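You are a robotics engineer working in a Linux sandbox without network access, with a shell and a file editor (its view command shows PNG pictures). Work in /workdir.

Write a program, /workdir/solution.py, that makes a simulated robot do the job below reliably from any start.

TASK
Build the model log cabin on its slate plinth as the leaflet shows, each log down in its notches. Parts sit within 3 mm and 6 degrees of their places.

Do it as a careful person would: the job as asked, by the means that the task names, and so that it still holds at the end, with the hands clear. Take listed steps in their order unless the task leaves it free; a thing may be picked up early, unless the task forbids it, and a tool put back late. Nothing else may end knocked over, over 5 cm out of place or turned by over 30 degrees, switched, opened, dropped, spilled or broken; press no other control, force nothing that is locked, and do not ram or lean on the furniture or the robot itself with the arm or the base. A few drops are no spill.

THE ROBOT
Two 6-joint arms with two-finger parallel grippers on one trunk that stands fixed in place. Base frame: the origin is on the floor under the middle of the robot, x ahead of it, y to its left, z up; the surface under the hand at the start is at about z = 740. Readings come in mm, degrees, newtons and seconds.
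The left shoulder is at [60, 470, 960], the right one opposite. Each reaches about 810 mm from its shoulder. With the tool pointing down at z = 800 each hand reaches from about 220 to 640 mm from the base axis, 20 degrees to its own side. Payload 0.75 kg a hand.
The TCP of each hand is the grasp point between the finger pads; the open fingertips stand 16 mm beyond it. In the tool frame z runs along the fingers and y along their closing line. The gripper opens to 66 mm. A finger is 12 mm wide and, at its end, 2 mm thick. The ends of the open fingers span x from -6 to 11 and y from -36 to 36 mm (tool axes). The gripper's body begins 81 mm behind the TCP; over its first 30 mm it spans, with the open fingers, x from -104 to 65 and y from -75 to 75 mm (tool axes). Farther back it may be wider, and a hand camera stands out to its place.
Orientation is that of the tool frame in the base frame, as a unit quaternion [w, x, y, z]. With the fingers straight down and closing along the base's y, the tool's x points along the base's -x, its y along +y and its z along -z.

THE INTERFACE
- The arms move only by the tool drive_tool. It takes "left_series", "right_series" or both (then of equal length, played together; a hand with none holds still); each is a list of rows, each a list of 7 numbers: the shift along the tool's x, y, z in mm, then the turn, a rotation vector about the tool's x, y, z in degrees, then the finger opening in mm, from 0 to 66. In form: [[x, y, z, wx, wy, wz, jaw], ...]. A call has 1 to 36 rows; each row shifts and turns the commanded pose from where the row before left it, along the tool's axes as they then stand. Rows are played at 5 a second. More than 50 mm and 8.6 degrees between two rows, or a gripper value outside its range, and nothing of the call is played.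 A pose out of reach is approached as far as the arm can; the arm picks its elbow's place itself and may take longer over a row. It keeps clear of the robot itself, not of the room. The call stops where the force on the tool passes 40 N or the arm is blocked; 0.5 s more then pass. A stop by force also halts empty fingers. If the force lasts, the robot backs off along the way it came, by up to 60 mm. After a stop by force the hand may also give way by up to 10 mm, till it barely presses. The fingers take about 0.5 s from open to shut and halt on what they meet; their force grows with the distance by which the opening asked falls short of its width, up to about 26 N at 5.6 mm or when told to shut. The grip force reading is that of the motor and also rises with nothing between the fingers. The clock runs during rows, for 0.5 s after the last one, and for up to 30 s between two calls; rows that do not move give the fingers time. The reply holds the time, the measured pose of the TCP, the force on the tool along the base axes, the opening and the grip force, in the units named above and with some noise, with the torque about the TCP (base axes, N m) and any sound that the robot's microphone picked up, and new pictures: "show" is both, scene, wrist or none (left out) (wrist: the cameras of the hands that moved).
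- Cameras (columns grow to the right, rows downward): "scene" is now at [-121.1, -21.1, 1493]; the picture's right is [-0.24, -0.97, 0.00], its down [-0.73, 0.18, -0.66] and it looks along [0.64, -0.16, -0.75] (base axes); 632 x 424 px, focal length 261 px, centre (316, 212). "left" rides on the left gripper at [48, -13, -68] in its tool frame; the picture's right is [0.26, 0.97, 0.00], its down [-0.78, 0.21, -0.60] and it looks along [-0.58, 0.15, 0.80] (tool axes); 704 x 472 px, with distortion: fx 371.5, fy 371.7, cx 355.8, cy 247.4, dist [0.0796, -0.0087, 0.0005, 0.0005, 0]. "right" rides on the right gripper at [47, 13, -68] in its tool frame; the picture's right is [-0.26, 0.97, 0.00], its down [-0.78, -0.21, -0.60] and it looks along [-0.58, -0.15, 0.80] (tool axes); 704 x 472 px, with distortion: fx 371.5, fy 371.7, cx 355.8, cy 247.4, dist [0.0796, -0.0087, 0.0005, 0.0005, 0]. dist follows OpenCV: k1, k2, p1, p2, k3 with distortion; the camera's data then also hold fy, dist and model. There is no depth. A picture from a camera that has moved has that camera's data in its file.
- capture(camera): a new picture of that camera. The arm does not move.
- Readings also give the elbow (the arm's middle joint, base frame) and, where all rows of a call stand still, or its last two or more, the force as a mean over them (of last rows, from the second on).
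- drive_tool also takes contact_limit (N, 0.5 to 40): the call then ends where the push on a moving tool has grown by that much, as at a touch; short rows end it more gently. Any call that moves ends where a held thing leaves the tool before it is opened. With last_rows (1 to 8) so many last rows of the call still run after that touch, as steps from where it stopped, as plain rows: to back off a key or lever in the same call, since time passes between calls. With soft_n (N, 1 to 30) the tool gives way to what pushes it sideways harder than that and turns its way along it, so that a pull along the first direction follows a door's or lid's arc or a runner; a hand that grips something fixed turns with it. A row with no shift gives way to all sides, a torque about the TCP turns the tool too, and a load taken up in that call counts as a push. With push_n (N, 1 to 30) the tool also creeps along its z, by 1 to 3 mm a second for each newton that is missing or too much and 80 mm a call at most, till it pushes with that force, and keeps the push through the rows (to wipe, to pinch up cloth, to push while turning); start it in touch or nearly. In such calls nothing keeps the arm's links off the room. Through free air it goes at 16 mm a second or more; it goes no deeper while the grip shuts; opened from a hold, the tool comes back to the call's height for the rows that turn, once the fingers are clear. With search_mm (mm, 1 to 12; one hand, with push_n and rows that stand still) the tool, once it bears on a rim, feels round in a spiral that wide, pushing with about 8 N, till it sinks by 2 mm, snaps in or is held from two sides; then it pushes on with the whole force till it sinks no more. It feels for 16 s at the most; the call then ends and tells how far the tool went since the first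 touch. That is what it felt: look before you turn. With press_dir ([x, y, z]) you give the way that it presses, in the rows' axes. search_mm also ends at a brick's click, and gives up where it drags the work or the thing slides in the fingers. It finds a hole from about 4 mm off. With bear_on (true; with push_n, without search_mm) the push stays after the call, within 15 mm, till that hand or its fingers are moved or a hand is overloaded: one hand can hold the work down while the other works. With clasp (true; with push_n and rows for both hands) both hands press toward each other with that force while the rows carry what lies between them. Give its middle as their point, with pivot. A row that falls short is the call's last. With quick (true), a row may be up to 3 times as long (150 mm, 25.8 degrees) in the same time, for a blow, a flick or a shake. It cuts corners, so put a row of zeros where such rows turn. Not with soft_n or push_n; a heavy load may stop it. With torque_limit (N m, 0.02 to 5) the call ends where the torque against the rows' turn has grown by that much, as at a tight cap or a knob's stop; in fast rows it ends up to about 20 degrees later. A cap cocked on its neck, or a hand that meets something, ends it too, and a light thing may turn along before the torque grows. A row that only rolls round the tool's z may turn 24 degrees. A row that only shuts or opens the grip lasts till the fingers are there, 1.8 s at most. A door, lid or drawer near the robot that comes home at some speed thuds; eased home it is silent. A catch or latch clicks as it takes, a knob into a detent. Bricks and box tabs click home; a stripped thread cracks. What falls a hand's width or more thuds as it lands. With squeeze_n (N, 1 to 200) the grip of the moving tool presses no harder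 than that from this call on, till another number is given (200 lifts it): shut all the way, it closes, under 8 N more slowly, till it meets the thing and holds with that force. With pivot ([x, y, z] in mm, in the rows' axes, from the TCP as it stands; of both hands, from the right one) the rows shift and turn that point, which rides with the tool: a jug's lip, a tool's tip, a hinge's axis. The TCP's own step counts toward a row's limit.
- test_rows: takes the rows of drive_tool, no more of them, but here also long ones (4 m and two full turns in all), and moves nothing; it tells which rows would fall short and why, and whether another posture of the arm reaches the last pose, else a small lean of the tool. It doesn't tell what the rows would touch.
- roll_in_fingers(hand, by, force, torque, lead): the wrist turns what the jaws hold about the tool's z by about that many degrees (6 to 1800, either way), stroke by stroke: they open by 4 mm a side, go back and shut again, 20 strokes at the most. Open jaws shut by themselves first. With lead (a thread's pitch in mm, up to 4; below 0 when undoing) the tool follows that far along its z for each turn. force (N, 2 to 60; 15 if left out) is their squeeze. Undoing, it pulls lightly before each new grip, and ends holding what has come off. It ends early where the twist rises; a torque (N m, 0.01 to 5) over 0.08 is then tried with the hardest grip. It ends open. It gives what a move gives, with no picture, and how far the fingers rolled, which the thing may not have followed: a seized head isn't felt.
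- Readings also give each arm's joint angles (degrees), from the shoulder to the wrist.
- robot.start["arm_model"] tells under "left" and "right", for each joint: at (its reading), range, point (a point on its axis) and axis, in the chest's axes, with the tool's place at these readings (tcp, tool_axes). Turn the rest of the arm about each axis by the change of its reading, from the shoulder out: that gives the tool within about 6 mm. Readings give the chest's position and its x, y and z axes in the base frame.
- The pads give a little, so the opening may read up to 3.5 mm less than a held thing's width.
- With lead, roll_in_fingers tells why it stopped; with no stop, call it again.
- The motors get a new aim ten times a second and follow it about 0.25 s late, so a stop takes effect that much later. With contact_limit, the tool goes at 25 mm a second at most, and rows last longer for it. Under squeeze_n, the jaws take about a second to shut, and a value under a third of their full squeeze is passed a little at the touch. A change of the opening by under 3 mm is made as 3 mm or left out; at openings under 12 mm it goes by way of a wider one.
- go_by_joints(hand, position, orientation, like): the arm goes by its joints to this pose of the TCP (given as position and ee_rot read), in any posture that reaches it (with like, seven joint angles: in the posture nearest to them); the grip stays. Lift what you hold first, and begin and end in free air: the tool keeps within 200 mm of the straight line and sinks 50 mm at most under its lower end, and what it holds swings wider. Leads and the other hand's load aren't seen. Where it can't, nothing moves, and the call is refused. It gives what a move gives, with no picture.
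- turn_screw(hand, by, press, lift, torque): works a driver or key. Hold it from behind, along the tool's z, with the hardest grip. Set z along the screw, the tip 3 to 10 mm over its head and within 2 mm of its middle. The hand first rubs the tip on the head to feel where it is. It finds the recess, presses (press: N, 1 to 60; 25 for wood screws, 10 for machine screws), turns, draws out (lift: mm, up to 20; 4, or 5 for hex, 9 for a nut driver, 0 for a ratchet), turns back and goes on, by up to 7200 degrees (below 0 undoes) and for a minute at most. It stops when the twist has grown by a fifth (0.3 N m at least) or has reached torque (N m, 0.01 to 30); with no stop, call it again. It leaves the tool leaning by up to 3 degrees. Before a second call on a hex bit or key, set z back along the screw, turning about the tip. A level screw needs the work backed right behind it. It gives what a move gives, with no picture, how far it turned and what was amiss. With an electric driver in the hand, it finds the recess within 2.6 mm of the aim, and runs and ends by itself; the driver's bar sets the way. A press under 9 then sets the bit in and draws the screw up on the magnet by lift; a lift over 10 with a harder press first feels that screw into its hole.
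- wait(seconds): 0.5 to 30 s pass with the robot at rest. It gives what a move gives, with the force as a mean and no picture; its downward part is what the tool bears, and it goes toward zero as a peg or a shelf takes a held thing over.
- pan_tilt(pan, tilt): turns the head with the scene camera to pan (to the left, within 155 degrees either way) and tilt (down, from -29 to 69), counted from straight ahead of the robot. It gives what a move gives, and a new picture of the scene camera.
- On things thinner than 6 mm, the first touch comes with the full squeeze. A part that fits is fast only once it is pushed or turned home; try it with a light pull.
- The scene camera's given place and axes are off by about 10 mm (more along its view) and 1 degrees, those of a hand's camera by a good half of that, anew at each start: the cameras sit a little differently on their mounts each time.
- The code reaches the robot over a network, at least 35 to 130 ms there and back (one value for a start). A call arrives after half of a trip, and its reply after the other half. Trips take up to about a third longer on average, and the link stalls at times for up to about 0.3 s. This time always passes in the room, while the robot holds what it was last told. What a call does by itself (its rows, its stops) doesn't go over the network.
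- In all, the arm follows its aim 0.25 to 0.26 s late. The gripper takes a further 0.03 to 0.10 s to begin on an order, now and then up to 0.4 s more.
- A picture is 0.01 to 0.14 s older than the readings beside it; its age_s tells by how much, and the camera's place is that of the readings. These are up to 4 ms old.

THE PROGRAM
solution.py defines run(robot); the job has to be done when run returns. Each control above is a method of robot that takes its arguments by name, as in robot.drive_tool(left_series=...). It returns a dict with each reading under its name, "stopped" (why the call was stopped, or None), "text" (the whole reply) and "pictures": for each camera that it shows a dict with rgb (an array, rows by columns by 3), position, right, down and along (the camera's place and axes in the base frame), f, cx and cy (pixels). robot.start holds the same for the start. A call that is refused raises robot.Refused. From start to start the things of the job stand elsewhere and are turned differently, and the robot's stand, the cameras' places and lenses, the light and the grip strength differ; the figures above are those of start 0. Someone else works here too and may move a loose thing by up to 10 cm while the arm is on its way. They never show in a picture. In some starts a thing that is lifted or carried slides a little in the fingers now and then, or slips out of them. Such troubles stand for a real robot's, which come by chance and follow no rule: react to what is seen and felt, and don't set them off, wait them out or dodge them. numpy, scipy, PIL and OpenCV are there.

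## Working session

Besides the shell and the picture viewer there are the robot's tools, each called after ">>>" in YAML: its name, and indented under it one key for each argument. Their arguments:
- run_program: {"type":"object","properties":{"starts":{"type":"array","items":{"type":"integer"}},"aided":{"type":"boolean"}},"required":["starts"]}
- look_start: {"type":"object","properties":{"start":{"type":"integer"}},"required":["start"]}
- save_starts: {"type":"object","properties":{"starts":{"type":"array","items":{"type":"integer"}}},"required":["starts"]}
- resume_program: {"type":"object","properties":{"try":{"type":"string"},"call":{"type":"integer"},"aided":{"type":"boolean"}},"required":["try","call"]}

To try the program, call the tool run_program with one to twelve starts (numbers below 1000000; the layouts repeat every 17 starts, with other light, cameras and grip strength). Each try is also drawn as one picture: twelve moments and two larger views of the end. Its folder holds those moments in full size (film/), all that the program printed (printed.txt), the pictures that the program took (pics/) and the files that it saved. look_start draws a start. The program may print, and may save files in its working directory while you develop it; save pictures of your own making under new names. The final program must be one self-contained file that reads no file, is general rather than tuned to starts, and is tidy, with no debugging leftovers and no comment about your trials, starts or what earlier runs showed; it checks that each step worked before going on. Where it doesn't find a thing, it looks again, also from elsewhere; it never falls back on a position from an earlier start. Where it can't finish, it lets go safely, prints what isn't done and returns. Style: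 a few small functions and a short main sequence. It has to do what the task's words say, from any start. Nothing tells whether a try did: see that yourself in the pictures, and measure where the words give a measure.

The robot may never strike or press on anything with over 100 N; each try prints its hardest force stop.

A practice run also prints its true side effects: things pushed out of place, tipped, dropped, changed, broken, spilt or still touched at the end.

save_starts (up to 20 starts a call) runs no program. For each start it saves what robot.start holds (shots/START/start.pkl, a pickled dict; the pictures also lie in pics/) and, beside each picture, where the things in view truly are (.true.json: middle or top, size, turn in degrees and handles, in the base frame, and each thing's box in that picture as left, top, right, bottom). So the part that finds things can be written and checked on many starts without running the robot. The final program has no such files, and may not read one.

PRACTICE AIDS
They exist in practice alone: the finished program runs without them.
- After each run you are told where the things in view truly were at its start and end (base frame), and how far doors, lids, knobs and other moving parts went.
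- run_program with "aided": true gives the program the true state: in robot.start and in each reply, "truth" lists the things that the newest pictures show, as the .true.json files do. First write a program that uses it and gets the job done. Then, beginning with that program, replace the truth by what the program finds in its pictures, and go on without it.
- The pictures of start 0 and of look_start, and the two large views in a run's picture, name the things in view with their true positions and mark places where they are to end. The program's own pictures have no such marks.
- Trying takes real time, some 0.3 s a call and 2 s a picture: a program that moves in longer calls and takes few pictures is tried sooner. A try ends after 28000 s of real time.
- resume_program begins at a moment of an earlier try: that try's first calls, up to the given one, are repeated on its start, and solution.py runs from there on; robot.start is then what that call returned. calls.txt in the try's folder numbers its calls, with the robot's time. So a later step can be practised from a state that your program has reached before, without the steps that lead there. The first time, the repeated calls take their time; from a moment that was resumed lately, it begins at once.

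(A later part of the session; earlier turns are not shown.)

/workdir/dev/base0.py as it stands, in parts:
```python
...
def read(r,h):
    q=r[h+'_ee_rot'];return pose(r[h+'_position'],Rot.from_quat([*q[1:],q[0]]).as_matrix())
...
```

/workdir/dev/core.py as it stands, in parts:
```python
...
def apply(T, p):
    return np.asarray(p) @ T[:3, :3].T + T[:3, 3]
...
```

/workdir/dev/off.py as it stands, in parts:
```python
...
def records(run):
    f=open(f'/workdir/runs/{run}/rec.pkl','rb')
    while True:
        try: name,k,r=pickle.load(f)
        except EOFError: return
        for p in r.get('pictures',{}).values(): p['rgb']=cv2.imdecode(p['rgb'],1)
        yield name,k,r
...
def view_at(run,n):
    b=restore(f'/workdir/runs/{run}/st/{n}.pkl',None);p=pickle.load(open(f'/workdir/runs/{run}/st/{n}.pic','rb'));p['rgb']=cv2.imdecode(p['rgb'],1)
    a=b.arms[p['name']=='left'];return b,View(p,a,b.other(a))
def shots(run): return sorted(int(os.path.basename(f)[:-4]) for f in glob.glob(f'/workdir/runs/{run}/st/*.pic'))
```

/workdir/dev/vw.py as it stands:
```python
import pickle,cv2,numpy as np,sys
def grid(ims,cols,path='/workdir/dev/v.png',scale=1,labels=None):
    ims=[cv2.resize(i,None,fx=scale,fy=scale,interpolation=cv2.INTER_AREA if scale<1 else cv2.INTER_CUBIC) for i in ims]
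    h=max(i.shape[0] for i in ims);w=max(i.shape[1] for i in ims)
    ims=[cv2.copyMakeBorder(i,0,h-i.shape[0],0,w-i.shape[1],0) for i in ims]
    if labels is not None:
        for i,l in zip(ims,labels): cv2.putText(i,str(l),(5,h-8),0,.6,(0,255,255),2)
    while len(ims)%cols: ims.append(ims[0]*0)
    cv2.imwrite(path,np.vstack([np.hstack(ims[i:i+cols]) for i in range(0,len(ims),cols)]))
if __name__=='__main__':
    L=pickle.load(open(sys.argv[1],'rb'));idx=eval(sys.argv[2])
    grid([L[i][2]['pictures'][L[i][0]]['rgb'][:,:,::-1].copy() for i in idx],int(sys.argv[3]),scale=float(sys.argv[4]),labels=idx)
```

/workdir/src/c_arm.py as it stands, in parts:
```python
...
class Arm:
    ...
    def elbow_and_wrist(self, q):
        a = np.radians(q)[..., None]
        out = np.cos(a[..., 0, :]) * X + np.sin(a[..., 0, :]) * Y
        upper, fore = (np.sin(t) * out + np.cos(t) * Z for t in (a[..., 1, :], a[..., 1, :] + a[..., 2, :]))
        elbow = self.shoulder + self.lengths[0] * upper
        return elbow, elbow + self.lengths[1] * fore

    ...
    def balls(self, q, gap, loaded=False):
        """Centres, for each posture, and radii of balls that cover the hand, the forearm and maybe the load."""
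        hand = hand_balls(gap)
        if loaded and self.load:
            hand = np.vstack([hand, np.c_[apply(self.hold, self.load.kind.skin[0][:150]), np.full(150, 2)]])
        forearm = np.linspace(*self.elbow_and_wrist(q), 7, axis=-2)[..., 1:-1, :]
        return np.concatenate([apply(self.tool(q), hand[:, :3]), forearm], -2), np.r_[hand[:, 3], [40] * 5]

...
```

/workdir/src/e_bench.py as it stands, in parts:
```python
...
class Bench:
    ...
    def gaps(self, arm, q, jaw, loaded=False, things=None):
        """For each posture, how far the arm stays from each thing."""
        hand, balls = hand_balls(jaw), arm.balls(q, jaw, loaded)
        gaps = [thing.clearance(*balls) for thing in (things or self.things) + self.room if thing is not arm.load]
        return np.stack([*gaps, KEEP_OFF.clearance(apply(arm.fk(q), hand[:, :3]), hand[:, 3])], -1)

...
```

```bash
cd /workdir/runs; for s in 20 28; do awk '/^STEP 18/{p++} p==1' 025_start$s/out.txt | grep -v "explain\|sides\|survey" | sed 's/  */ /g' | cut -c1-150 | awk '/plan/{print} /SUNK/{q=1} /TROUBLE/{q=0} q'; done; for s in 21 22 24 26 31; do awk '/^STEP 18/{p++} p==1' 025_start$s/out.txt | sed 's/  */ /g' | grep "plan\|SUNK\|aim" | sed 's/vs nominal.*part//' | sed -n '1p;3p;4p'| cut -c1-150; done
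```

```text
plan right flagpole [ 476.83 -121.19 749.3 ] cost 1.0 grip 1 jaw 24 [ 39.15 55.65 54.47 2.94 68.53 -74.39] [ 0. -0. -1.] cant 0
 SUNK -0.7 caught 1 [-0.12 0.29 0. -0.03 0.04 0.56]
 cabin 0.75 [ 0.12 -0.19 -0.1 -0.11 0.11 -0.04] [-0.56 -0.71 0.92 0.18 -0.25 -0.01]
 hold 0.66 0.66 [-0.17 0.06 0.31 -0.13 0.03 -0.01] call 1384
 aim: vs nominal [-4.28 0.11 -0.76 -0.33 -2.03 -0.04] seat [0. 0. 0. 0. 0. 0.] part [ 0.48 0.11 -0.47 -0.08 0.12 -0.46] rise -0.5
 slack [-0. -1. -0.] [-0.2 -1.36 -0.93 -0.01 1.04 -0.33] [ 313.3 -219.5 831.11]
 slack [-0. -1. -0.] [-0.21 -1.52 -0.87 -0. 0.89 -0.36] [ 313.32 -219.41 831.92]
 slack [-0. -1. -0.] [-0.13 -1.52 -0.98 -0.09 0.97 -0.22] [ 313.6 -219.51 833.1 ]
 creep 3.0 -> 5.2 owed 0.0 [-0.97 -0.63 0.05 -0.41 0.4 -0.08]
 creep 3.0 -> 1.9 owed 0.0 [ 0.01 -0.27 0. -0.39 0.42 -0.06]
 creep 1.9 -> -0.8 owed 0.0 [ 0.2 -0.04 -0.01 -0.5 0.43 -0.16]
 creep 22.5 -> 15.4 owed 0.0 [ 2.9 2.04 -0.14 0.21 -0.23 -0.26]
 creep 15.4 -> 0.1 owed 0.0 [-0.36 -0.19 0.02 -0.04 0.1 -0.13]
INSPECT 18 flagpole 0.74 0.78 [ 0.48 -0.15 0.34 -2.87 -2.58 -0.63] off 4.0 rise 0.6 call 1400
plan right flagpole [503.47 -10.56 749.3 ] cost 2.2 grip 23 jaw 24 [48.17 57.62 48.66 -6.93 43.9 11.59] [ 0.38 0.32 -0.87] cant 0
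 SUNK -0.2 caught 1 [-1.25 -0.1 0. -0.11 -0.09 -0. ]
 cabin 0.79 [ 0.09 0.64 0.1 0.06 -0.02 0.02] [ 0.24 -1.18 3.6 0.54 0.27 -0.06]
 hold 0.70 0.70 [ 0.99 -0. -0.49 -0.02 0.65 -0.01] call 1583
 aim: vs nominal [-1.16 0.07 0.62 -0.05 -0.29 0. ] seat [0. 0. 0. 0. 0. 0.] part [-0.49 -0.24 -0.1 0.03 -0.65 0.04] rise -0.0
 slack [ 0. -1. 1.] [ 0.44 -1.4 -0.29 0.01 0.16 0.14] [ 487.04 -144.56 871.31]
 slack [ 0. -1. 0.] [ 0.44 -1.66 -0.32 -0.09 0.09 0.21] [ 486.63 -144.65 871.01]
 slack [ 0. -1. 0.] [ 0.45 -1.85 -0.47 -0.37 0.13 0.42] [ 485.84 -144.74 870.73]
 slack [ 0. -1. 0.] [ 0.44 -2.15 -0.38 -0.32 0.05 0.24] [ 486.03 -144.64 870.83]
 slack [ 0. -1. 0.] [ 0.46 -2.02 -0.38 -0.24 0.16 0.38] [ 486.95 -144.25 874.72]
 creep 3.1 -> 6.1 owed 0.0 [-0.53 -0.94 -0.52 -0.6 0.45 0.02]
 creep 3.0 -> 3.1 owed 0.0 [-0.56 -0.81 -0.49 -0.6 0.45 0.01]
 creep 3.0 -> 0.1 owed 0.0 [-0.07 0.14 0. -0.61 0.45 0.01]
 creep 22.5 -> 11.9 owed 0.0 [-1.84 -0.16 -0.91 -0.33 0.12 -0. ]
 creep 11.9 -> 0.2 owed 0.0 [-1.39 -0.35 -0.75 -0.23 0.14 -0. ]
INSPECT 18 flagpole 0.73 0.77 [ 0.33 0.4 -0.22 0.62 -3.67 0.31] off 3.9 rise 0.0 call 1601
plan right flagpole [513.83 7.59 749.3 ] cost 2.3 grip 5 jaw 24 [ 46.44 62.52 46.65 5. 39.88 -12.32] [ 0.29 0.4 -0.87] cant 0
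 SUNK 0.2 caught 1 [0.24 0.7 0. 0.09 0.27 0.1 ]
 aim:  [ 0.57 -0.1 0.28 0.32 -0.31 0.1 ] rise 0.3
plan right flagpole [ 469.75 -106.26 749.3 ] cost 1.1 grip 21 jaw 24 [40.62 46.58 64.94 2.73 54.31 -4.91] [ 0.19 0.18 -0.97] cant 0
 SUNK -0.8 caught 1 [-3.12 -0. 0. -0.3 0.5 0.07]
 aim:  [ 0.18 -1.24 -0.84 0.28 -0.08 0.02] rise -0.8
plan right flagpole [477.29 32.72 749.3 ] cost 2.0 grip 5 jaw 24 [51.13 60.88 49.93 -5.66 39.88 16.78] [ 0.37 0.34 -0.87] cant 0
 SUNK 0.6 caught 1 [-0.4 -0.6 0. -0.19 0.04 0.04]
 aim:  [-0.16 -0.07 0.42 -0.34 0.17 0.03] rise 0.4
plan right flagpole [457.3 8.99 749.3 ] cost 1.8 grip 5 jaw 24 [49.96 58.51 54.22 2.34 39.6 -4.61] [ 0.3 0.4 -0.87] cant 0
 SUNK 0.1 caught 1 [-0.28 0.41 0. 0.22 0.43 -0.2 ]
 aim:  [ 0.74 0.17 0.03 0.19 -0.34 0.31] rise 0.1
plan left flagpole [537.5 93.63 749.3 ] cost 1.5 grip 3 jaw 24 [-41.81 59.23 49.46 6.86 54.11 -10.12] [ 0.22 -0.13 -0.97] cant 0
 SUNK 1.4 caught 1 [-0.58 0.37 0. 0.29 -0.13 -0.11]
 aim:  [-0.38 -0.01 0.51 -0.07 -0.01 0.2 ] rise 0.5
```

```bash
cd /workdir/runs; f(){ grep -v "explain\|survey" $1/out.txt | grep -B$2 -A$3 "$4" | sed 's/  */ /g' | cut -c1-200; }; f 025_start18 3 0 TROUBLE | head -14; echo ======; f 025_start26 12 6 "TROUBLE the left"; echo =====;  f 025_start24 5 0 "lost"; f 025_start28 5 0 lost; f 019_start10 5 0 lost; grep -h lost 01*/out.txt
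```

```text
plan right long log [403.26 32.93 759.09] cost 10.3 grip 12 jaw 36 [ 60.33 73.77 32.41 -15.44 66.28 56.14] [ 0.26 0.03 -0.97] cant 0
 sides long log [0.81 0.81 0.8 0.72] [-3.51 -4.26 -3.5 -3.24] [ 0.71 1. 0.71 -0. ] 1
 seen 0.81 [-2.04 -0.4 -0.44 44.77 4.56 0.05] call 490
TROUBLE the long log is not where it was call 491 
--
plan right long log [402.8 32.81 759.09] cost 10.1 grip 12 jaw 36 [ 60.38 73.75 32.58 -15.69 66.19 56.42] [ 0.26 0.03 -0.97] cant 0
 sides long log [0.81 0.81 0.8 0.71] [-3.3 -4.13 -3.04 -2.85] [ 0.71 1. 0.71 -0. ] 1
 seen 0.81 [-1.77 -0.3 -0.44 44.77 4.54 0.23] call 609
TROUBLE the long log is not where it was call 610 
--
plan right long log [402.01 33.72 759.09] cost 10.1 grip 37 jaw 36 [ 60.48 73.74 32.63 -15.75 66.11 56.44] [ 0.26 0.03 -0.97] cant 0
 sides long log [0.81 0.81 0.81 0.71] [-2.9 -4.18 -2.98 -2.69] [ 0.71 1. 0.71 -0. ] 1
 seen 0.81 [-1.09 -0.83 -0.44 44.77 4.56 0.04] call 688
TROUBLE the long log is not where it was call 689 
======
right_wrist_force: [0.3, 1.6, -0.2]
right_ft_torque: [-0.09, -0.04, -0.08]
right_finger_gap: 18.9
right_grip_force: 29.2
right_joint angles: [45.8, 33.3, 0.0, 95.0, 103.5, 43.4, -75.5]
right_elbow: [210.0, -316.1, 1178.0]
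left joints allow a turn about the tool's z of: [240.0, -110.0]
chest position: [0.1, 0.3, 960.0]
chest axes: [[1.0, 0.0001, 0.0], [-0.0001, 1.0, 0.0], [0.0, 0.0, 1.0]]
head pan, tilt: [-13.5, 56.7]
stops so far: 1, the hardest at 43 N
stopped in row 2 (left hand): the force on the tool passed its limit at 43 N (the readings are from after the stop); the commanded pose is now the measured one
TROUBLE the left arm stopped: stopped in row 2 (left hand): the force on the tool passed its limit at 43 N (the readings are from after the stop); the commanded pose is now the measured one call 912 
 slack [1. 0. 0.] [ 0.13 -1.04 -0.25 0.02 0.1 0.03] [347.97 109.54 875.56]
 slack [1. 0. 0.] [ 0.25 -1.04 -0.27 0.03 0.09 0.02] [347.87 109.54 875.55]
 slack [1. 0. 0.] [ 0.37 -1.04 -0.27 0.03 0.09 0.02] [347.87 109.54 875.55]
 slack [1. 0. 0.] [ 0.48 -1.04 -0.28 0.01 0.08 0.01] [347.87 109.64 875.55]
 slack [1. 0. 0.] [ 0.58 -1.04 -0.28 -0.01 0.08 0.02] [347.97 109.74 875.55]
 slack [1. 0. 0.] [ 0.35 -1.07 -0.21 -0.15 0.1 0.14] [349.85 111.38 875.36]
=====
left joints allow a turn about the tool's z of: [130.0, -220.0]
chest position: [-0.1, 0.2, 960.1]
chest axes: [[1.0, 0.0, 0.0], [0.0, 1.0, 0.0], [0.0, 0.0, 1.0]]
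head pan, tilt: [-8.3, 56.3]
stopped in row 4 (left hand): the held thing left the tool; the commanded pose is now the measured one
TROUBLE the left hand lost its part call 689 
left joints allow a turn about the tool's z of: [120.0, -220.0]
chest position: [0.0, -0.0, 960.1]
chest axes: [[1.0, 0.0, 0.0], [0.0, 1.0, 0.0], [0.0, 0.0, 1.0]]
head pan, tilt: [-9.3, 63.7]
stopped in row 3 (left hand): the held thing left the tool; the commanded pose is now the measured one
TROUBLE the left hand lost its part call 875 
left joints allow a turn about the tool's z of: [120.0, -220.0]
chest position: [0.1, 0.0, 959.9]
chest axes: [[1.0, 0.0, 0.0], [0.0, 1.0, 0.0], [0.0, 0.0, 1.0]]
head pan, tilt: [-22.1, 57.9]
stopped in row 1 (left hand): the held thing left the tool; the commanded pose is now the measured one
TROUBLE the left hand lost its part call 790
TROUBLE the left hand lost its part call 790
```

```bash
cd /workdir/runs; g(){ grep -v "explain\|survey\|^left\|^right\|^chest\|^head\|^stop\|^time" $1/out.txt | grep -B$2 -A$3 "$4" | sed 's/  */ /g' | cut -c1-170; }; g 025_start26 22 22 "TROUBLE the left"; echo =====;  g 025_start24 7 0 "lost"; g 025_start28 7 0 lost; g 019_start10 7 0 lost; echo; grep "sides\|^plan.*long\|seen\|TROUBLE\|STEP" 025_start18/out.txt | awk '/STEP 6/{p++} p==1' | sed 's/  */ /g'
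```

```text
 creep 11.3 -> 22.0 owed 0.0 [ 1.02 0.12 0.46 0.26 0.09 -0.11]
 creep 8.0 -> 13.7 owed 0.0 [-0.21 0.32 0.86 0.29 0.28 -0.14]
 creep 8.0 -> 5.2 owed 0.0 [ 1.12 0.26 0.85 0.11 0. -0.07]
 creep 5.2 -> 0.6 owed 0.0 [-1.06 0.08 0.07 -0.04 -0. 0.06]
 creep 7.2 -> 12.9 owed 0.0 [ 0.33 0.27 0.78 0.1 -0.01 -0.07]
 creep 4.5 -> 8.3 owed 0.0 [ 0.26 -0.2 -0.52 0.09 -0.01 -0.07]
 creep 3.0 -> 5.8 owed 0.0 [-0.15 0.06 0.15 0.09 -0.01 -0.07]
 creep 3.0 -> 2.6 owed 0.0 [ 0.47 0.16 0.5 0.09 -0.01 -0.07]
 creep 2.6 -> 0.1 owed 0.0 [-0.06 0.06 0.15 0.08 -0.02 -0.07]
 gap 18.9 19.7
 slack [1. 0. 1.] [ 0.12 -0.55 -0.04 -0.12 0.24 -0.24] [343.6 34.7 888.61]
 slack [1. 0. 1.] [ 0.23 -0.49 0.07 -0.22 0.32 -0.32] [343.4 34.68 888.62]
 slack [1. 0. 1.] [ 0.36 -0.53 0. -0.02 0.24 -0.19] [343.31 35.3 887.9 ]
 slack [1. 0. 0.] [ 0.47 -0.47 -0.06 -0.01 0.33 -0.17] [343.31 35.3 887.9 ]
 slack [1. 0. 0.] [ 0.5 -0.53 -0.06 0.06 0.26 -0.21] [344.1 35.92 887.69]
 creep 3.0 -> 5.3 owed 0.0 [-1.03 0.79 2. -0.43 -0.39 -0.25]
 creep 3.0 -> 2.1 owed 0.0 [-0.69 0.05 0.03 -0.09 -0.3 0.02]
 creep 2.1 -> 0.2 owed 0.0 [-0.71 -0.11 -0.41 -0.01 -0.4 -0.02]
 creep 40.0 -> 31.4 owed 0.0 [-1.07 -0.52 -1.56 0. 0.18 -0.22]
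 creep 31.4 -> 11.9 owed 0.0 [ 2.06 -4.05 -10.69 2.34 0.58 0.86]
 creep 11.9 -> 10.6 owed 10.6 [ 2.24 -4.22 -11.13 2.32 0.52 0.95]
STOPPED time: 1328.1
TROUBLE the left arm stopped: stopped in row 2 (left hand): the force on the tool passed its limit at 43 N (the readings are from after the stop); the commanded pose is n
 slack [1. 0. 0.] [ 0.13 -1.04 -0.25 0.02 0.1 0.03] [347.97 109.54 875.56]
 slack [1. 0. 0.] [ 0.25 -1.04 -0.27 0.03 0.09 0.02] [347.87 109.54 875.55]
 slack [1. 0. 0.] [ 0.37 -1.04 -0.27 0.03 0.09 0.02] [347.87 109.54 875.55]
 slack [1. 0. 0.] [ 0.48 -1.04 -0.28 0.01 0.08 0.01] [347.87 109.64 875.55]
 slack [1. 0. 0.] [ 0.58 -1.04 -0.28 -0.01 0.08 0.02] [347.97 109.74 875.55]
 slack [1. 0. 0.] [ 0.35 -1.07 -0.21 -0.15 0.1 0.14] [349.85 111.38 875.36]
 creep 3.0 -> 7.0 owed 1.9 [-1.35 -0.33 -1.05 0.09 0.04 0.02]
 creep 3.0 -> 5.2 owed 3.1 [-1.49 -0.84 -2.32 0.23 0.2 0.04]
 creep 3.0 -> 4.0 owed 4.9 [-0.55 -1.4 -3.54 0.64 0.45 0.13]
 creep 3.0 -> 3.8 owed 7.7 [-0.34 -1.44 -3.6 0.64 0.45 0.12]
 creep 3.0 -> 3.5 owed 10.4 [-0.85 -1.45 -3.72 0.6 0.39 -0.05]
 creep 3.0 -> 3.3 owed 13.2 [-0.93 -1.44 -3.7 0.6 0.39 -0.05]
 creep 22.5 -> 27.2 owed 11.4 [ 1.3 -3.54 -8.45 1.67 -0.24 1.49]
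STOPPED time: 1344.0
 route left 1 leeway 4.2 need 3.2 short -1.0
STEP 11 long log call 932 time 1358.4 cpu 154 21:07:08
 watch [-83.91 62.38 34.51 37.48 61.61 -66.63] [-120.24 206.87 -79.78]
 cabin 0.81 [-0.03 -0.37 0.12 -0.01 -0.03 0.04] [-1.11 0.31 -1.83 0.15 -0.51 -0.08]
 hold 0.66 0.66 [-0.54 -0.13 2.03 0.16 -0.03 0.17] call 936
 aim: vs nominal [-0.33 -0.13 2.02 0.16 -0.1 0.17] seat [-0.01 0. 0. 0. 0. 0. ] part [ 1.43 -0.37 39.41 0.32 -0.08 -0.53] rise 39.6
 slack [0. 1. 1.] [ 0.11 -0.49 -0.11 0.18 0.06 -0.23] [ 366.97 -238.68 866.96]
 slack [0. 1. 1.] [ 0.14 -0.31 -0.11 -0.07 0.25 -0.06] [ 366.4 -238.5 865.77]
=====
 slack [ 0. -1. -0.] [-0.23 -1.44 -0.42 0.2 -0.11 -0.21] [386.09 166.44 766.75]
 slack [ 0. -1. -0.] [-0.26 -1.66 -0.49 0.05 -0.21 0.03] [386.06 167.34 766.83]
 slack [ 0. -1. -0.] [-0.19 -1.8 -0.48 0.05 -0.23 0.09] [385.96 166.65 767.83]
 creep 3.0 -> 4.3 owed 0.0 [ 0.29 -0.45 0. -0.06 -0.1 0.11]
 creep 3.0 -> 2.0 owed 0.0 [-0.11 0.05 0. 0.02 0.14 0.11]
 creep 2.0 -> 0.9 owed 0.9 [ 0.06 -0.33 0. -0.13 -0.03 0.13]
STOPPED time: 1092.2
TROUBLE the left hand lost its part call 689 
 slack [-0. -1. -0.] [-0.15 -1.85 -0.99 -0.1 0.41 -0.25] [467.31 122.78 765.76]
 slack [-0. -1. -0.] [-0.16 -1.9 -0.97 -0.1 0.18 -0.26] [467.43 122.88 767.75]
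 creep 3.0 -> 1.6 owed 0.0 [-2.54 1.88 0. 0.72 0.9 0. ]
 creep 1.6 -> 1.2 owed 1.2 [ 1.93 -0.95 0. -0.01 -0.48 -0.11]
 creep 1.2 -> 0.7 owed 1.9 [ 2.2 -1.2 0. -0.25 -0.56 -0.12]
 creep 25.0 -> 19.6 owed 0.0 [-0.59 0.22 0. -0.13 -0.21 0.04]
STOPPED time: 1323.5
TROUBLE the left hand lost its part call 875 
 slack [ 0. -1. -0.] [ 0.11 -2.24 -0.13 0.09 -0.08 -0.19] [484.53 167.04 768.36]
 slack [ 0. -1. -0.] [ 0.09 -2.26 0.04 0.02 -0.14 -0.34] [486.12 166.41 771.27]
 creep 3.0 -> 3.1 owed 0.7 [-0.53 0.05 0. 0.07 0.25 -0. ]
 creep 3.0 -> 1.3 owed 1.9 [-0.43 0.26 0. 0.07 0.25 -0.01]
 creep 1.3 -> -2.1 owed 0.0 [-0.33 0.19 0. 0.23 0.25 -0.01]
 creep 25.0 -> 17.0 owed 2.5 [ 1.94 -1.41 0. -0.26 -0.39 -0.06]
STOPPED time: 1254.0
TROUBLE the left hand lost its part call 790

STEP 6 long log call 474 time 707.5 cpu 144 20:55:10
plan right long log [403.26 32.6 759.09] cost 10.6 grip 16 jaw 36 [ 60.85 72.74 34.84 -15.71 65.11 -122.68] [ 0.26 0.02 -0.97] cant 0
 sides long log [0.81 0.69 0.81 0.81] [-4.16 -3.89 -4.21 -4.27] [ 0.71 0. -0.71 -1. ] 2
 seen 0.81 [ 0.91 0.32 -0. 89.57 8.81 0.16] call 478
plan right long log [404.17 32.93 759.09] cost 10.4 grip 37 jaw 36 [ 60.26 73.93 32.08 -15.42 66.45 56.09] [ 0.26 0.03 -0.97] cant 0
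 sides long log [0.81 0.82 0.8 0.72] [-3.19 -4.36 -3.24 -2.88] [-0.71 -1. -0.71 0. ] 1
 seen 0.82 [-2.81 -0.69 -0.44 44.76 4.6 0.29] call 482
plan right long log [401.36 32.24 758.65] cost 3.8 grip 8 jaw 36 [ 65.23 67.58 49.69 -35.5 52.2 -105.15] [ 0.5 0.05 -0.87] cant 0
 sides long log [0.82 0.82 0.66 0.81] [-4.28 -4.3 -4.21 -4.46] [-1. -0.71 -0. 0.71] 3
 seen 0.81 [ 1.9 0.7 0.44 134.28 13.89 -0.12] call 486
plan right long log [403.26 32.93 759.09] cost 10.3 grip 12 jaw 36 [ 60.33 73.77 32.41 -15.44 66.28 56.14] [ 0.26 0.03 -0.97] cant 0
 sides long log [0.81 0.81 0.8 0.72] [-3.51 -4.26 -3.5 -3.24] [ 0.71 1. 0.71 -0. ] 1
 seen 0.81 [-2.04 -0.4 -0.44 44.77 4.56 0.05] call 490
TROUBLE the long log is not where it was call 491 
 sides long log [0.78 0.76 0.59 0.77] [-4.47 -4.23 -4.16 -4.23] [ 1. 0.71 -0. -0.71] 0
 sides long log [0.75 0.68 0.7 0.74] [-4.76 -4.34 -3.98 -4.32] [ 1. 0.71 0. -0.71] 0
 sides long log [0.78 0.75 0.7 0.74] [-4.32 -4.35 -4.09 -4.37] [ 1. 0.71 -0. -0.71] 0
 sides long log [0.79 0.79 0.66 0.76] [-4.57 -4.41 -4.23 -4.35] [ 1. 0.71 -0. -0.71] 0
 sides long log [0.79 0.77 0.56 0.78] [-4.61 -4.17 -4.13 -4.18] [ 1. 0.71 0. -0.71] 0
 sides short log [0.79 0.79 0.61 0.77] [-4.17 -3.99 -3.85 -3.95] [ 1. 0.71 -0. -0.71] 0
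 sides short log [0.81 0.74 0.66 0.81] [-4.31 -4.1 -4.05 -4.1 ] [ 1. 0.71 -0. -0.71] 0
```

```bash
cd /workdir/dev; grep "^pass" ../runs/025_start26/out.txt; cat > t43.py <<'EOF'
import sys;sys.path.insert(0,'/workdir/dev')
from off import *
run='025_start26'
n=max(k for k in shots(run) if k<912);b,v=view_at(run,n);print(n)
for i,(nm,k,r) in enumerate(records(run)):
    if 900<=i<=913 and nm=='drive_tool':
        for a in b.arms: a.read(r)
        R,L=b.arms;(c,rr),(d,ll)=R.balls(R.q,R.gap),L.balls(L.q,L.gap)
        D=cdist(c,d)-rr[:,None]-ll;j=np.unravel_index(D.argmin(),D.shape)
        print(i,'%.1f'%D.min(),'right ball',apply(inv(R.pose),c[j[0]]),'left ball',apply(inv(L.pose),d[j[1]]),r['left_wrist_force'],r['right_wrist_force'],L.q,b.gaps(L,L.q,L.gap).min(),b.gaps(L,L.q,L.gap)[-3:])
print(inv(R.pose)@L.pose,L.pose,L.elbow_and_wrist(L.q),sep='\n')
EOF
python t43.py; grep -n " s " ../runs/025_start26/calls.txt | sed -n '905,913p'; ls ../runs/025_start26/film
```

```text
pass cost 14.7 grip 5 [ -42.68   56.2   108.39 -145.48   93.48  -68.61] [ 42.23  56.54  62.13  86.44  60.63 -54.65] [351.57  51.16 898.48]
pass cost 14.6 grip 5 [ -39.74   62.67   96.24 -128.28   97.09  -68.76] [ 45.8   44.19  83.72 103.04  42.67 -74.47] [342.45  34.26 890.76]
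pass cost 13.9 grip 34 [ -40.69   56.09  102.53 -120.98   77.04   58.87] [48.11 48.39 78.9  66.37 39.5   9.03] [311.84  29.55 848.08]
886
900 17.5 right ball [ 8.66 14.8  -4.  ] left ball [10.01 20.71 14.8 ] [1.5, -0.3, 1.6] [-3.7, -4.9, 1.3] [ -39.57   62.57   96.26 -128.24   96.69  -68.55] 23.5982666015625 [23.6  90.7  69.94]
901 18.7 right ball [ 8.66 14.8  -4.  ] left ball [10.01 20.71 14.8 ] [-0.1, -0.5, 1.6] [-4.0, -5.1, 0.7] [ -39.57   62.76   96.24 -128.16   96.71  -68.52] 22.2994384765625 [22.3  90.27 69.52]
902 18.9 right ball [ 8.66 14.8  -4.  ] left ball [10.01 20.71 14.8 ] [-0.1, -1.0, 2.1] [-3.8, -4.7, 2.0] [ -39.55   62.7    96.27 -128.06   96.62  -68.44] 22.40484619140625 [22.4  90.29 69.54]
903 19.3 right ball [ 8.66 14.8  -4.  ] left ball [10.01 20.71 14.8 ] [0.7, -1.3, 0.8] [-3.7, -3.6, 0.6] [ -39.56   62.75   96.48 -128.26   96.71  -68.56] 22.02703857421875 [22.03 89.48 68.74]
904 19.3 right ball [ 8.66 14.8  -4.  ] left ball [10.01 20.71 14.8 ] [0.3, 0.7, 1.2] [-3.2, -4.7, 2.1] [ -39.56   62.69   96.54 -128.27   96.61  -68.59] 22.235595703125 [22.24 89.4  68.66]
905 18.9 right ball [ 8.66 14.8  -4.  ] left ball [10.01 20.71 14.8 ] [0.3, -0.5, 1.6] [-3.5, -5.2, 0.9] [ -39.47   62.74   96.55 -128.34   96.69  -68.55] 21.94384765625 [21.94 89.93 69.18]
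906 19.1 right ball [ 8.17 13.29  3.  ] left ball [10.01 20.71 14.8 ] [-0.2, -1.7, 0.0] [-4.3, -4.6, 1.9] [ -39.08   62.78   96.71 -127.98   96.75  -68.48] 21.25701904296875 [21.26 90.94 70.2 ]
907 19.1 right ball [ 8.56 12.22  8.  ] left ball [10.01 20.71 14.8 ] [0.0, -0.9, 0.0] [-4.1, -4.3, 2.2] [ -38.6    62.74   97.01 -127.33   97.45  -68.36] 21.2850341796875 [21.29 91.34 70.62]
908 18.9 right ball [ 9.41 11.36 12.  ] left ball [10.01 20.71 14.8 ] [-0.2, -1.2, 0.8] [-3.4, -4.5, 2.0] [ -38.4    62.75   97.26 -127.22   97.73  -68.29] 20.97357177734375 [20.97 91.22 70.51]
909 40.7 right ball [10.01 10.76 14.8 ] left ball [10.01 20.71 14.8 ] [0.4, -1.5, 3.1] [-4.7, -4.9, 2.2] [ -33.5    63.85  100.59 -122.06  101.59  -65.  ] 8.2183837890625 [ 8.22 94.06 73.44]
910 55.7 right ball [ 10.01 -10.76  14.8 ] left ball [ 10.01 -20.71  14.8 ] [0.8, -10.3, 15.6] [-3.6, -4.7, 1.0] [ -30.77   64.48  101.81 -118.45  105.7   -63.48] 5.2193603515625 [ 5.22 94.3  73.77]
911 56.9 right ball [ 10.01 -10.76  14.8 ] left ball [ 10.01 -20.71  14.8 ] [2.0, -17.2, 26.7] [-4.3, -5.1, 1.7] [ -30.56   64.44  101.96 -118.16  105.78  -63.49] 5.30810546875 [ 5.31 94.23 73.72]
912 62.5 right ball [ 10.01 -10.76  14.8 ] left ball [ 10.01 -20.71  14.8 ] [0.5, 0.1, 1.5] [0.3, 1.6, -0.2] [ -29.4    64.51  102.03 -116.88  105.81  -64.63] 5.3787841796875 [ 5.38 96.07 75.68]
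913 62.5 right ball [ 10.01 -10.76  14.8 ] left ball [ 10.01 -24.71  14.8 ] [-1.7, 0.8, 2.4] [1.7, 0.3, 0.5] [ -29.4    64.45  102.08 -116.9   105.72  -64.66] 5.585205078125 [ 5.59 95.99 75.6 ]
[[-1.   -0.02 -0.01 32.99]
 [-0.02  1.    0.04  7.54]
 [ 0.01  0.04 -1.   94.07]
 [ 0.    0.    0.    1.  ]]
[[  0.77  -0.63  -0.07 347.97]
 [  0.19   0.33  -0.92 109.54]
 [  0.6    0.7    0.38 875.56]
 [  0.     0.     0.     1.  ]]
(array([ 300.49,  334.73, 1091.88]), array([361.35, 300.43, 800.12]))
905:905 1318.8 s drive_tool
906:906 1319.8 s drive_tool
907:907 1320.8 s drive_tool
908:908 1321.8 s drive_tool
909:909 1323.8 s drive_tool
910:910 1325.4 s drive_tool
911:911 1326.6 s drive_tool
912:912 1328.1 s drive_tool
913:913 1329.5 s drive_tool
00_0s.png
01_54s.png
02_110s.png
03_245s.png
04_378s.png
05_581s.png
06_838s.png
07_1037s.png
08_1276s.png
09_1665s.png
10_2048s.png
11_2475s.png
```

```bash
cd /workdir/src; wc -l *.py; cat a_geometry.py b_parts.py
```

```text
   59 a_geometry.py
  210 b_parts.py
   15 build.py
  187 c_arm.py
  307 d_pictures.py
  126 e_bench.py
    5 ed.py
  213 f_finding.py
   95 g_planning.py
  217 h_skills.py
  138 i_main.py
   64 x_arm0.py
   34 x_exp4.py
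   17 x_exp5.py
    9 x_exp6.py
   21 x_exp7.py
   33 x_exp8.py
    5 x_exp9.py
    9 x_fix16.py
    8 x_low.py
   10 x_near.py
   43 x_rec.py
 1825 total
"""Builds the model log cabin from the parts on the table, guided by the hand cameras. Units: mm and degrees."""
import itertools
from collections import namedtuple
from contextlib import suppress
from functools import cache, cached_property, reduce

import cv2
import numpy as np
from numpy.linalg import inv, norm
from scipy.linalg import block_diag
from scipy.spatial import ConvexHull
from scipy.spatial.distance import cdist
from scipy.spatial.transform import Rotation

X, Y, Z = np.eye(3)


class Failed(Exception):
    """A step did not work."""


# ---------------------------------------------------------------- geometry

def unit(v):
    return v / np.maximum(norm(v, axis=-1, keepdims=True), 1e-9)


def rot(v):
    return Rotation.from_rotvec(np.radians(v).reshape(-1, 3)).as_matrix().reshape(np.shape(v) + (3,))


def pose(p=(0, 0, 0), R=np.eye(3)):
    T = np.zeros(np.broadcast_shapes(np.shape(p)[:-1], R.shape[:-2]) + (4, 4))
    T[..., :3, :3], T[..., :3, 3], T[..., 3, 3] = R, p, 1
    return T


def turn(v):
    return pose(R=rot(v))


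def apply(T, p):
    return np.asarray(p) @ np.swapaxes(T[..., :3, :3], -1, -2) + (T[..., None, :3, 3] if np.ndim(p) > 1 else T[..., :3, 3])


def nudge(T, d):
    """T shifted by d[:3] and turned by d[3:6] about its own origin."""
    return pose(T[..., :3, 3] + d[..., :3], rot(d[..., 3:6]) @ T[..., :3, :3])


def offset(A, B):
    """The nudge that takes B to A."""
    R = A[..., :3, :3] @ np.swapaxes(B[..., :3, :3], -1, -2)
    return np.concatenate([A[..., :3, 3] - B[..., :3, 3], Rotation.from_matrix(R).as_rotvec(degrees=True)], -1)


def meet(eye, rays, height):
    """Where rays from the eye come down to a height."""
    return eye + rays * ((height - eye[2]) / np.minimum(rays[..., 2], -1e-3))[..., None]


# ---------------------------------------------------------------- the kit

TABLE = 740.
FLOORS = TABLE + np.array([0, 9.3, 16.2])  # the table, the trays and the slate
WOOD, LOG, SLATE, WHITE, PAPER, GREY, PALE, RED, GREEN, GOLD, BLUE, BLACK, MASK = range(13)
# For each paint: log(red / green), log(green / blue), the spread of these, and its usual brightness.
PAINT = np.array([[.22, .32, .07, 150], [.48, .33, .09, 130], [-.05, .03, .05, 105], [.02, .03, .05, 200],
                  [.02, .01, .05, 210], [-.02, -.04, .05, 100], [-.02, -.02, .05, 130], [.72, .17, .13, 90],
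                  [-.3, .25, .1, 85], [.2, 1., .3, 140], [-.4, -.55, .25, 80], [.02, .03, .15, 35],
                  [.02, .03, .15, 35]], np.float32)
PAD = np.array([3.3, 0, 9.])  # where a part sits between the fingers, in the tool frame


class Shape:
    """A union of painted convex pieces, each given by its corners."""

    def __init__(self, pieces):
        self.pieces = [(paint, ConvexHull(corners)) for paint, corners in pieces]
        self.paints = np.array([paint for paint, _ in pieces])
        self.corners = np.vstack([corners for _, corners in pieces])
        self.low, self.high = self.corners.min(0), self.corners.max(0)
        self.size = norm(self.high - self.low)
        self.faces = [h.equations[np.unique(h.equations.round(3) + 0., axis=0, return_index=True)[1]]
                      for _, h in self.pieces]
        self.starts = np.cumsum([0] + [len(f) for f in self.faces[:-1]])
        self.planes = np.vstack(self.faces).astype(np.float32)

    def distances(self, p):
        """How far the points lie outside each piece."""
        return np.maximum.reduceat(p @ self.planes[:, :3].T + self.planes[:, 3], self.starts, 1)

    def paint_at(self, p):
        d = self.distances(p)
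        return np.where(d.min(1) < 1e-3, self.paints[d.argmin(1)], -1)

    @cached_property
    def edges(self):
        """Points along the edges that can show, and the edges' directions there."""
        points, ways = [], []
        for (_, hull), faces in zip(self.pieces, self.faces):
            on = np.abs(hull.points @ faces[:, :3].T + faces[:, 3]) < 1e-3
            for i, j in zip(*np.nonzero(np.triu(on.T.astype(int) @ on, 1) > 1)):
                a, b = max(itertools.combinations(hull.points[on[:, i] & on[:, j]], 2), key=lambda e: norm(e[0] - e[1]))
                n = int(min(norm(b - a) / 2 + .4, 12 + norm(b - a) / 8))
                points += [a + (b - a) * (s + .5) / n for s in range(n)]
                ways += [unit(b - a)] * n
        points, ways = np.array(points), np.array(ways)
        side = .2 * unit(np.cross(ways, [.31, .57, .76]))
        ring = np.array([self.paint_at(points + np.cos(t) * side + np.sin(t) * np.cross(ways, side))
                         for t in np.arange(24) * np.pi / 12])
        air = (ring < 0).sum(0)
        shows = (air > 0) & ((air != 12) | (np.where(ring < 0, 99, ring).min(0) != ring.max(0)))
        return points[shows], ways[shows]

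    @cached_property
    def skin(self):
        """Points spread over the surface in random order, with their normals and paints."""
        rng = np.random.default_rng(0)
        corners = np.vstack([h.points[h.simplices] for _, h in self.pieces])
        normals = np.vstack([h.equations[:, :3] for _, h in self.pieces])
        paints = np.concatenate([[paint] * len(h.simplices) for paint, h in self.pieces])
        area = norm(np.cross(corners[:, 1] - corners[:, 0], corners[:, 2] - corners[:, 0]), axis=1)
        share = area / np.sqrt(np.bincount(paints, area)[paints]) * (paints != MASK)
        k = rng.choice(len(area), 4000, p=share / share.sum())
        points = np.einsum('nk,nkc->nc', rng.dirichlet([.7] * 3, len(k)), corners[k])
        bare = np.flatnonzero(self.paint_at(points + .3 * normals[k]) < 0)[:600]
        return points[bare], normals[k[bare]], paints[k[bare]]

    def cast(self, T, rays):
        """Depth, paint and normal of the first surface on each ray; T is the pose in the camera's frame."""
        normals = (self.planes[:, :3] @ T[:3, :3].T).astype(np.float32)
        slope = rays.astype(np.float32) @ normals.T + np.float32(1e-12)
        t = (normals @ T[:3, 3] - self.planes[:, 3]).astype(np.float32) / slope
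        front = np.where(slope < 0, t, -np.inf)
        enter = np.maximum.reduceat(front, self.starts, 1)
        leave = np.minimum.reduceat(np.where(slope < 0, np.inf, t), self.starts, 1)
        enter[(enter > leave) | (enter < 0)] = np.inf
        depth = enter.min(1)
        return depth, self.paints[enter.argmin(1)], normals[(front == depth[:, None]).argmax(1)]


class Kind(Shape):
    """A sort of thing: how many there are, the paint it is spotted by, the ways it can rest and the turns that leave it
    looking the same, how it can be gripped, and how deep it goes into its seat."""

    def __init__(self, name, count, paint, pieces, rests=(), alike=(), grips=(), entry=0):
        super().__init__(pieces)
        self.name, self.count, self.paint, self.grips, self.entry = name, count, paint, grips, entry
        self.rests, self.alike = rot([0 * Z, *rests]), turn([0 * Z, *alike])
        if grips:
            tools, self.widths, self.costs = map(np.array, zip(*grips))
            self.tools = self.alike[:, None] @ tools


def grips(points, width, leans, about=(0, 0, 0), cost=0.):
    """Tool pose in a part's frame, width and cost of grips from above that close along y, lean about that line and are
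    then turned by about."""
    return [(pose(point, rot(about) @ rot(lean * Y) @ rot(spin * Z) @ rot(180 * Y)) @ pose(-PAD), width, cost)
            for point in points for lean in leans for spin in (0, 180)]


def box(x, y, z):
    return np.array(list(itertools.product(*[v if np.ndim(v) else (-v, v) for v in (x, y, z)])), float)


def lathe(radii, heights):
    return np.array([(r * np.cos(t), r * np.sin(t), z) for r, z in np.broadcast(radii, heights)
                     for t in np.arange(12) * np.pi / 6])


def frame(paint, outer, inner, z, at=(0, 0, 0)):
    walls = box(outer[0], (inner[1], outer[1]), z), box((inner[0], outer[0]), inner[1], z)
    return [(paint, wall * [s, s, 1] + at) for wall in walls for s in (1, -1)]


def between_notches(half, notch):
    return (-half, -notch - 10.6), (10.6 - notch, notch - 10.6), (notch + 10.6, half)


def log(half, notch, at=(0, 0, 0)):
    ribs = [np.vstack([box(x, 8.85, [s * 5.]), box(x, 4.5, [s * 9.35])])
            for x in between_notches(half, notch) for s in (1, -1)]
    return [(LOG, piece + at) for piece in [np.vstack([box(half, 9.85, 4), box(half, 8.85, 5)]), *ribs]]


def log_kind(name, count, half, notch):
    holds = [grip for x in (0, notch - 21, 21 - notch) for roll in (0, 45, 90, 135) for lean in range(-30, 31, 15)
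             for grip in grips([rot(roll * X) @ (x, 0, abs(lean) / 10)], 19.7, [lean], roll * X, 3 * (x != 0) + (lean / 25) ** 2)]
    return Kind(name, count, LOG, log(half, notch), [45 * X, 90 * X, 135 * X], [180 * X, 180 * Y, 180 * Z], holds, 4.4)


def gable():
    feet = [box(x, 9.65, (0, 4.3)) for x in between_notches(62.5, 40.15)]
    side = np.vstack([box([10.8], 9.65, (4.3, 44.7)), box([62.5], 9.65, (4.3, 13.5))])
    return [(LOG, piece) for piece in [box(10.8, 9.65, (4.3, 28.9)), side, side * [-1, 1, 1], *feet]]


def roof():
    side = np.vstack([box(90.2, [0], (43.9, 47.9)), box(90.2, [70.2], [4.3]), box(90.2, [68.5], [0])])
    return [(GREY, side), (GREY, side * [1, -1, 1]), (RED, box((-90, 31.8), 5.7, (43.9, 62.8))),
            (PALE, box(11.5, 11.5, (38, 50)) + 52 * X), *frame(PALE, (16.1, 16.1), (11.5, 11.5), (38, 60.8), 52 * X)]


def flagpole():
    bands = (WHITE, 0, 92.1), (GOLD, 92.1, 103.7), (BLUE, 103.7, 116.3), (WHITE, 116.3, 124)
    ball = np.radians(range(-75, 76, 30))
    return [(paint, lathe(4.15, z)) for paint, *z in bands] + [(GOLD, lathe(4.9 * np.cos(ball), 126.9 + 4.9 * np.sin(ball)))]


def plinth():
    return [(SLATE, box(120, (-107.2, 82.6), (3.5, 16.2))), *log(80, 58, (0, 40.15, SILL)), *log(80, 58, (0, -40.15, SILL)),
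            (WHITE, lathe(11.2, (16.2, 34.8)) + SOCKET), (BLACK, lathe(4.4, (34, 34.82)) + SOCKET),
            *frame(WHITE, (21.5, 7.7), (17.5, 3.5), (16.2, 26.6), SLOT), (WHITE, box(21.4, (-80.6, -66.4), (16.2, 21.6)))]


def finger(side, gap=0):
    def section(z, back, strut):
        middle, half, face = 3.61 - .077 * (16 - z), 4.8 + .282 * (16 - z), .1 * (15 - z)
        return box((middle + strut * half, middle + strut * (half - 9.6)), (face, back), [z])
    struts = [(BLACK, np.vstack([section(z, back, s) for z, back in ((15.64, 2.1), (-29.85, 21.75), (-42, 26.2))]))
              for s in (1, -1)]
    knuckle = np.vstack([box((-x, x), (2, 28), [z]) for x, z in ((21, -36), (30, -46), (34, -55), (34, -66), (28, -82))])
    return [(paint, (piece + gap / 2 * Y) * [1, side, 1]) for paint, piece in [*struts, (MASK, knuckle)]]


# The plinth's frame lies on the table under the middle of the cabin; the door faces -y.
SILL, COURSE, SOCKET, SLOT = 16.65, 10., np.array([-97.1, -84.4, 0]), np.array([0, -58.7, 0])
PLINTH = Kind('plinth', 1, SLATE, plinth())
LEAFLET = Kind('leaflet', 1, PAPER, [(PAPER, np.vstack([box((0, 3), 210, [0]), box((148, 151), 210, [259])])),
                                     (MASK, np.vstack([box((3, 178), 210, [0]), box([151], 210, [259])]))])
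LONG = log_kind('long log', 7, 80, 58)
SHORT = log_kind('short log', 6, 62.5, 40.15)
GABLE = Kind('gable', 2, LOG, gable(), [90 * X], [180 * Z], entry=4.4,
             grips=grips([19 * Z], 19.3, range(-30, 31, 15)) + grips([14.5 * Z], 28.9, [0], 90 * X, cost=3)
             + grips([(32, 0, 17), (-32, 0, 17)], 19.3, range(0, 360, 30), cost=3))
ROOF = Kind('roof', 1, RED, roof(), entry=5, grips=grips([(2, 0, 56)], 11.4, range(-30, 31, 15)))
DOOR = Kind('door', 1, GREEN, [(GREEN, box(16.7, 2.86, (0, 57.5))), (WHITE, box(9.3, 2.9, (35, 51)))], [90 * X], [180 * Z],
            entry=9.3, grips=grips([48 * Z], 33.4, range(-60, 61, 10), 90 * Z) + grips([(0, 4.5, 40)], 33.4, [90], 90 * Z, 3)
            + grips([50 * Z], 5.7, range(-60, 61, 20)) + grips([10 * Z], 5.7, range(90, 271, 30), cost=2))
CHIMNEY = Kind('chimney', 1, RED, [(RED, box(10.9, 10.9, (0, 43.5))), (WHITE, box(13, 13, (43.5, 47)))], [87 * X],
               [a * Z for a in (90, 180, 270)], entry=10.5,
               grips=grips([44 * Z], 26, range(-90, 91, 15)) + grips([12 * Z], 21.8, range(60, 301, 30), cost=2))
FLAGPOLE = Kind('flagpole', 1, BLUE, flagpole(), [90 * X], [a * Z for a in range(20, 360, 20)], entry=17.5,
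                grips=grips([70 * Z, 108 * Z], 8.2, range(0, 121, 15)))
STANDS = {DOOR: Kind('door holder', 0, WOOD, frame(MASK, (22.8, 8.7), (19, 5), (0, 10.2))),
          FLAGPOLE: Kind('pole holder', 0, WOOD, frame(MASK, (14, 14), (5, 5), (0, 19.5)))}
KINDS = [PLINTH, LEAFLET, ROOF, CHIMNEY, DOOR, FLAGPOLE, GABLE, LONG, SHORT]
FINGERS = {side: Shape(finger(side)) for side in (1, -1)}
PALM = Shape([(BLACK, box(38, 75, (-112, -81))), (BLACK, box((-104, 65), 32, (-230, -81)))])


Step = namedtuple('Step', 'kind seat bearers')


def leaflet_steps():
    """The parts in the leaflet's order, each with its pose in the plinth's frame and the steps that it rests on."""
    steps, eaves = [], SILL + 6 * COURSE + 1
    for course in range(1, 7):
        z, below = SILL + course * COURSE, range(len(steps))[-2:]
        steps += [Step(SHORT, pose((58 * s, 0, z), rot(90 * Z)), below) if course % 2
                  else Step(LONG, pose((0, 40.15 * s, z)), below) for s in (1, -1)]
    return steps + [Step(DOOR, pose(SLOT + 17.3 * Z), ()),
                    *(Step(GABLE, pose((x, 0, eaves), rot(90 * Z)), (10, 11)) for x in (58, -58)),
                    Step(LONG, pose((eaves + 33.9) * Z), (13, 14)), Step(ROOF, pose((eaves + 9) * Z), (13, 14, 15)),
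                    Step(CHIMNEY, pose((52, 0, eaves + 59.1)), (16,)), Step(FLAGPOLE, pose(SOCKET + 17.3 * Z), ())]


STEPS = leaflet_steps()
```

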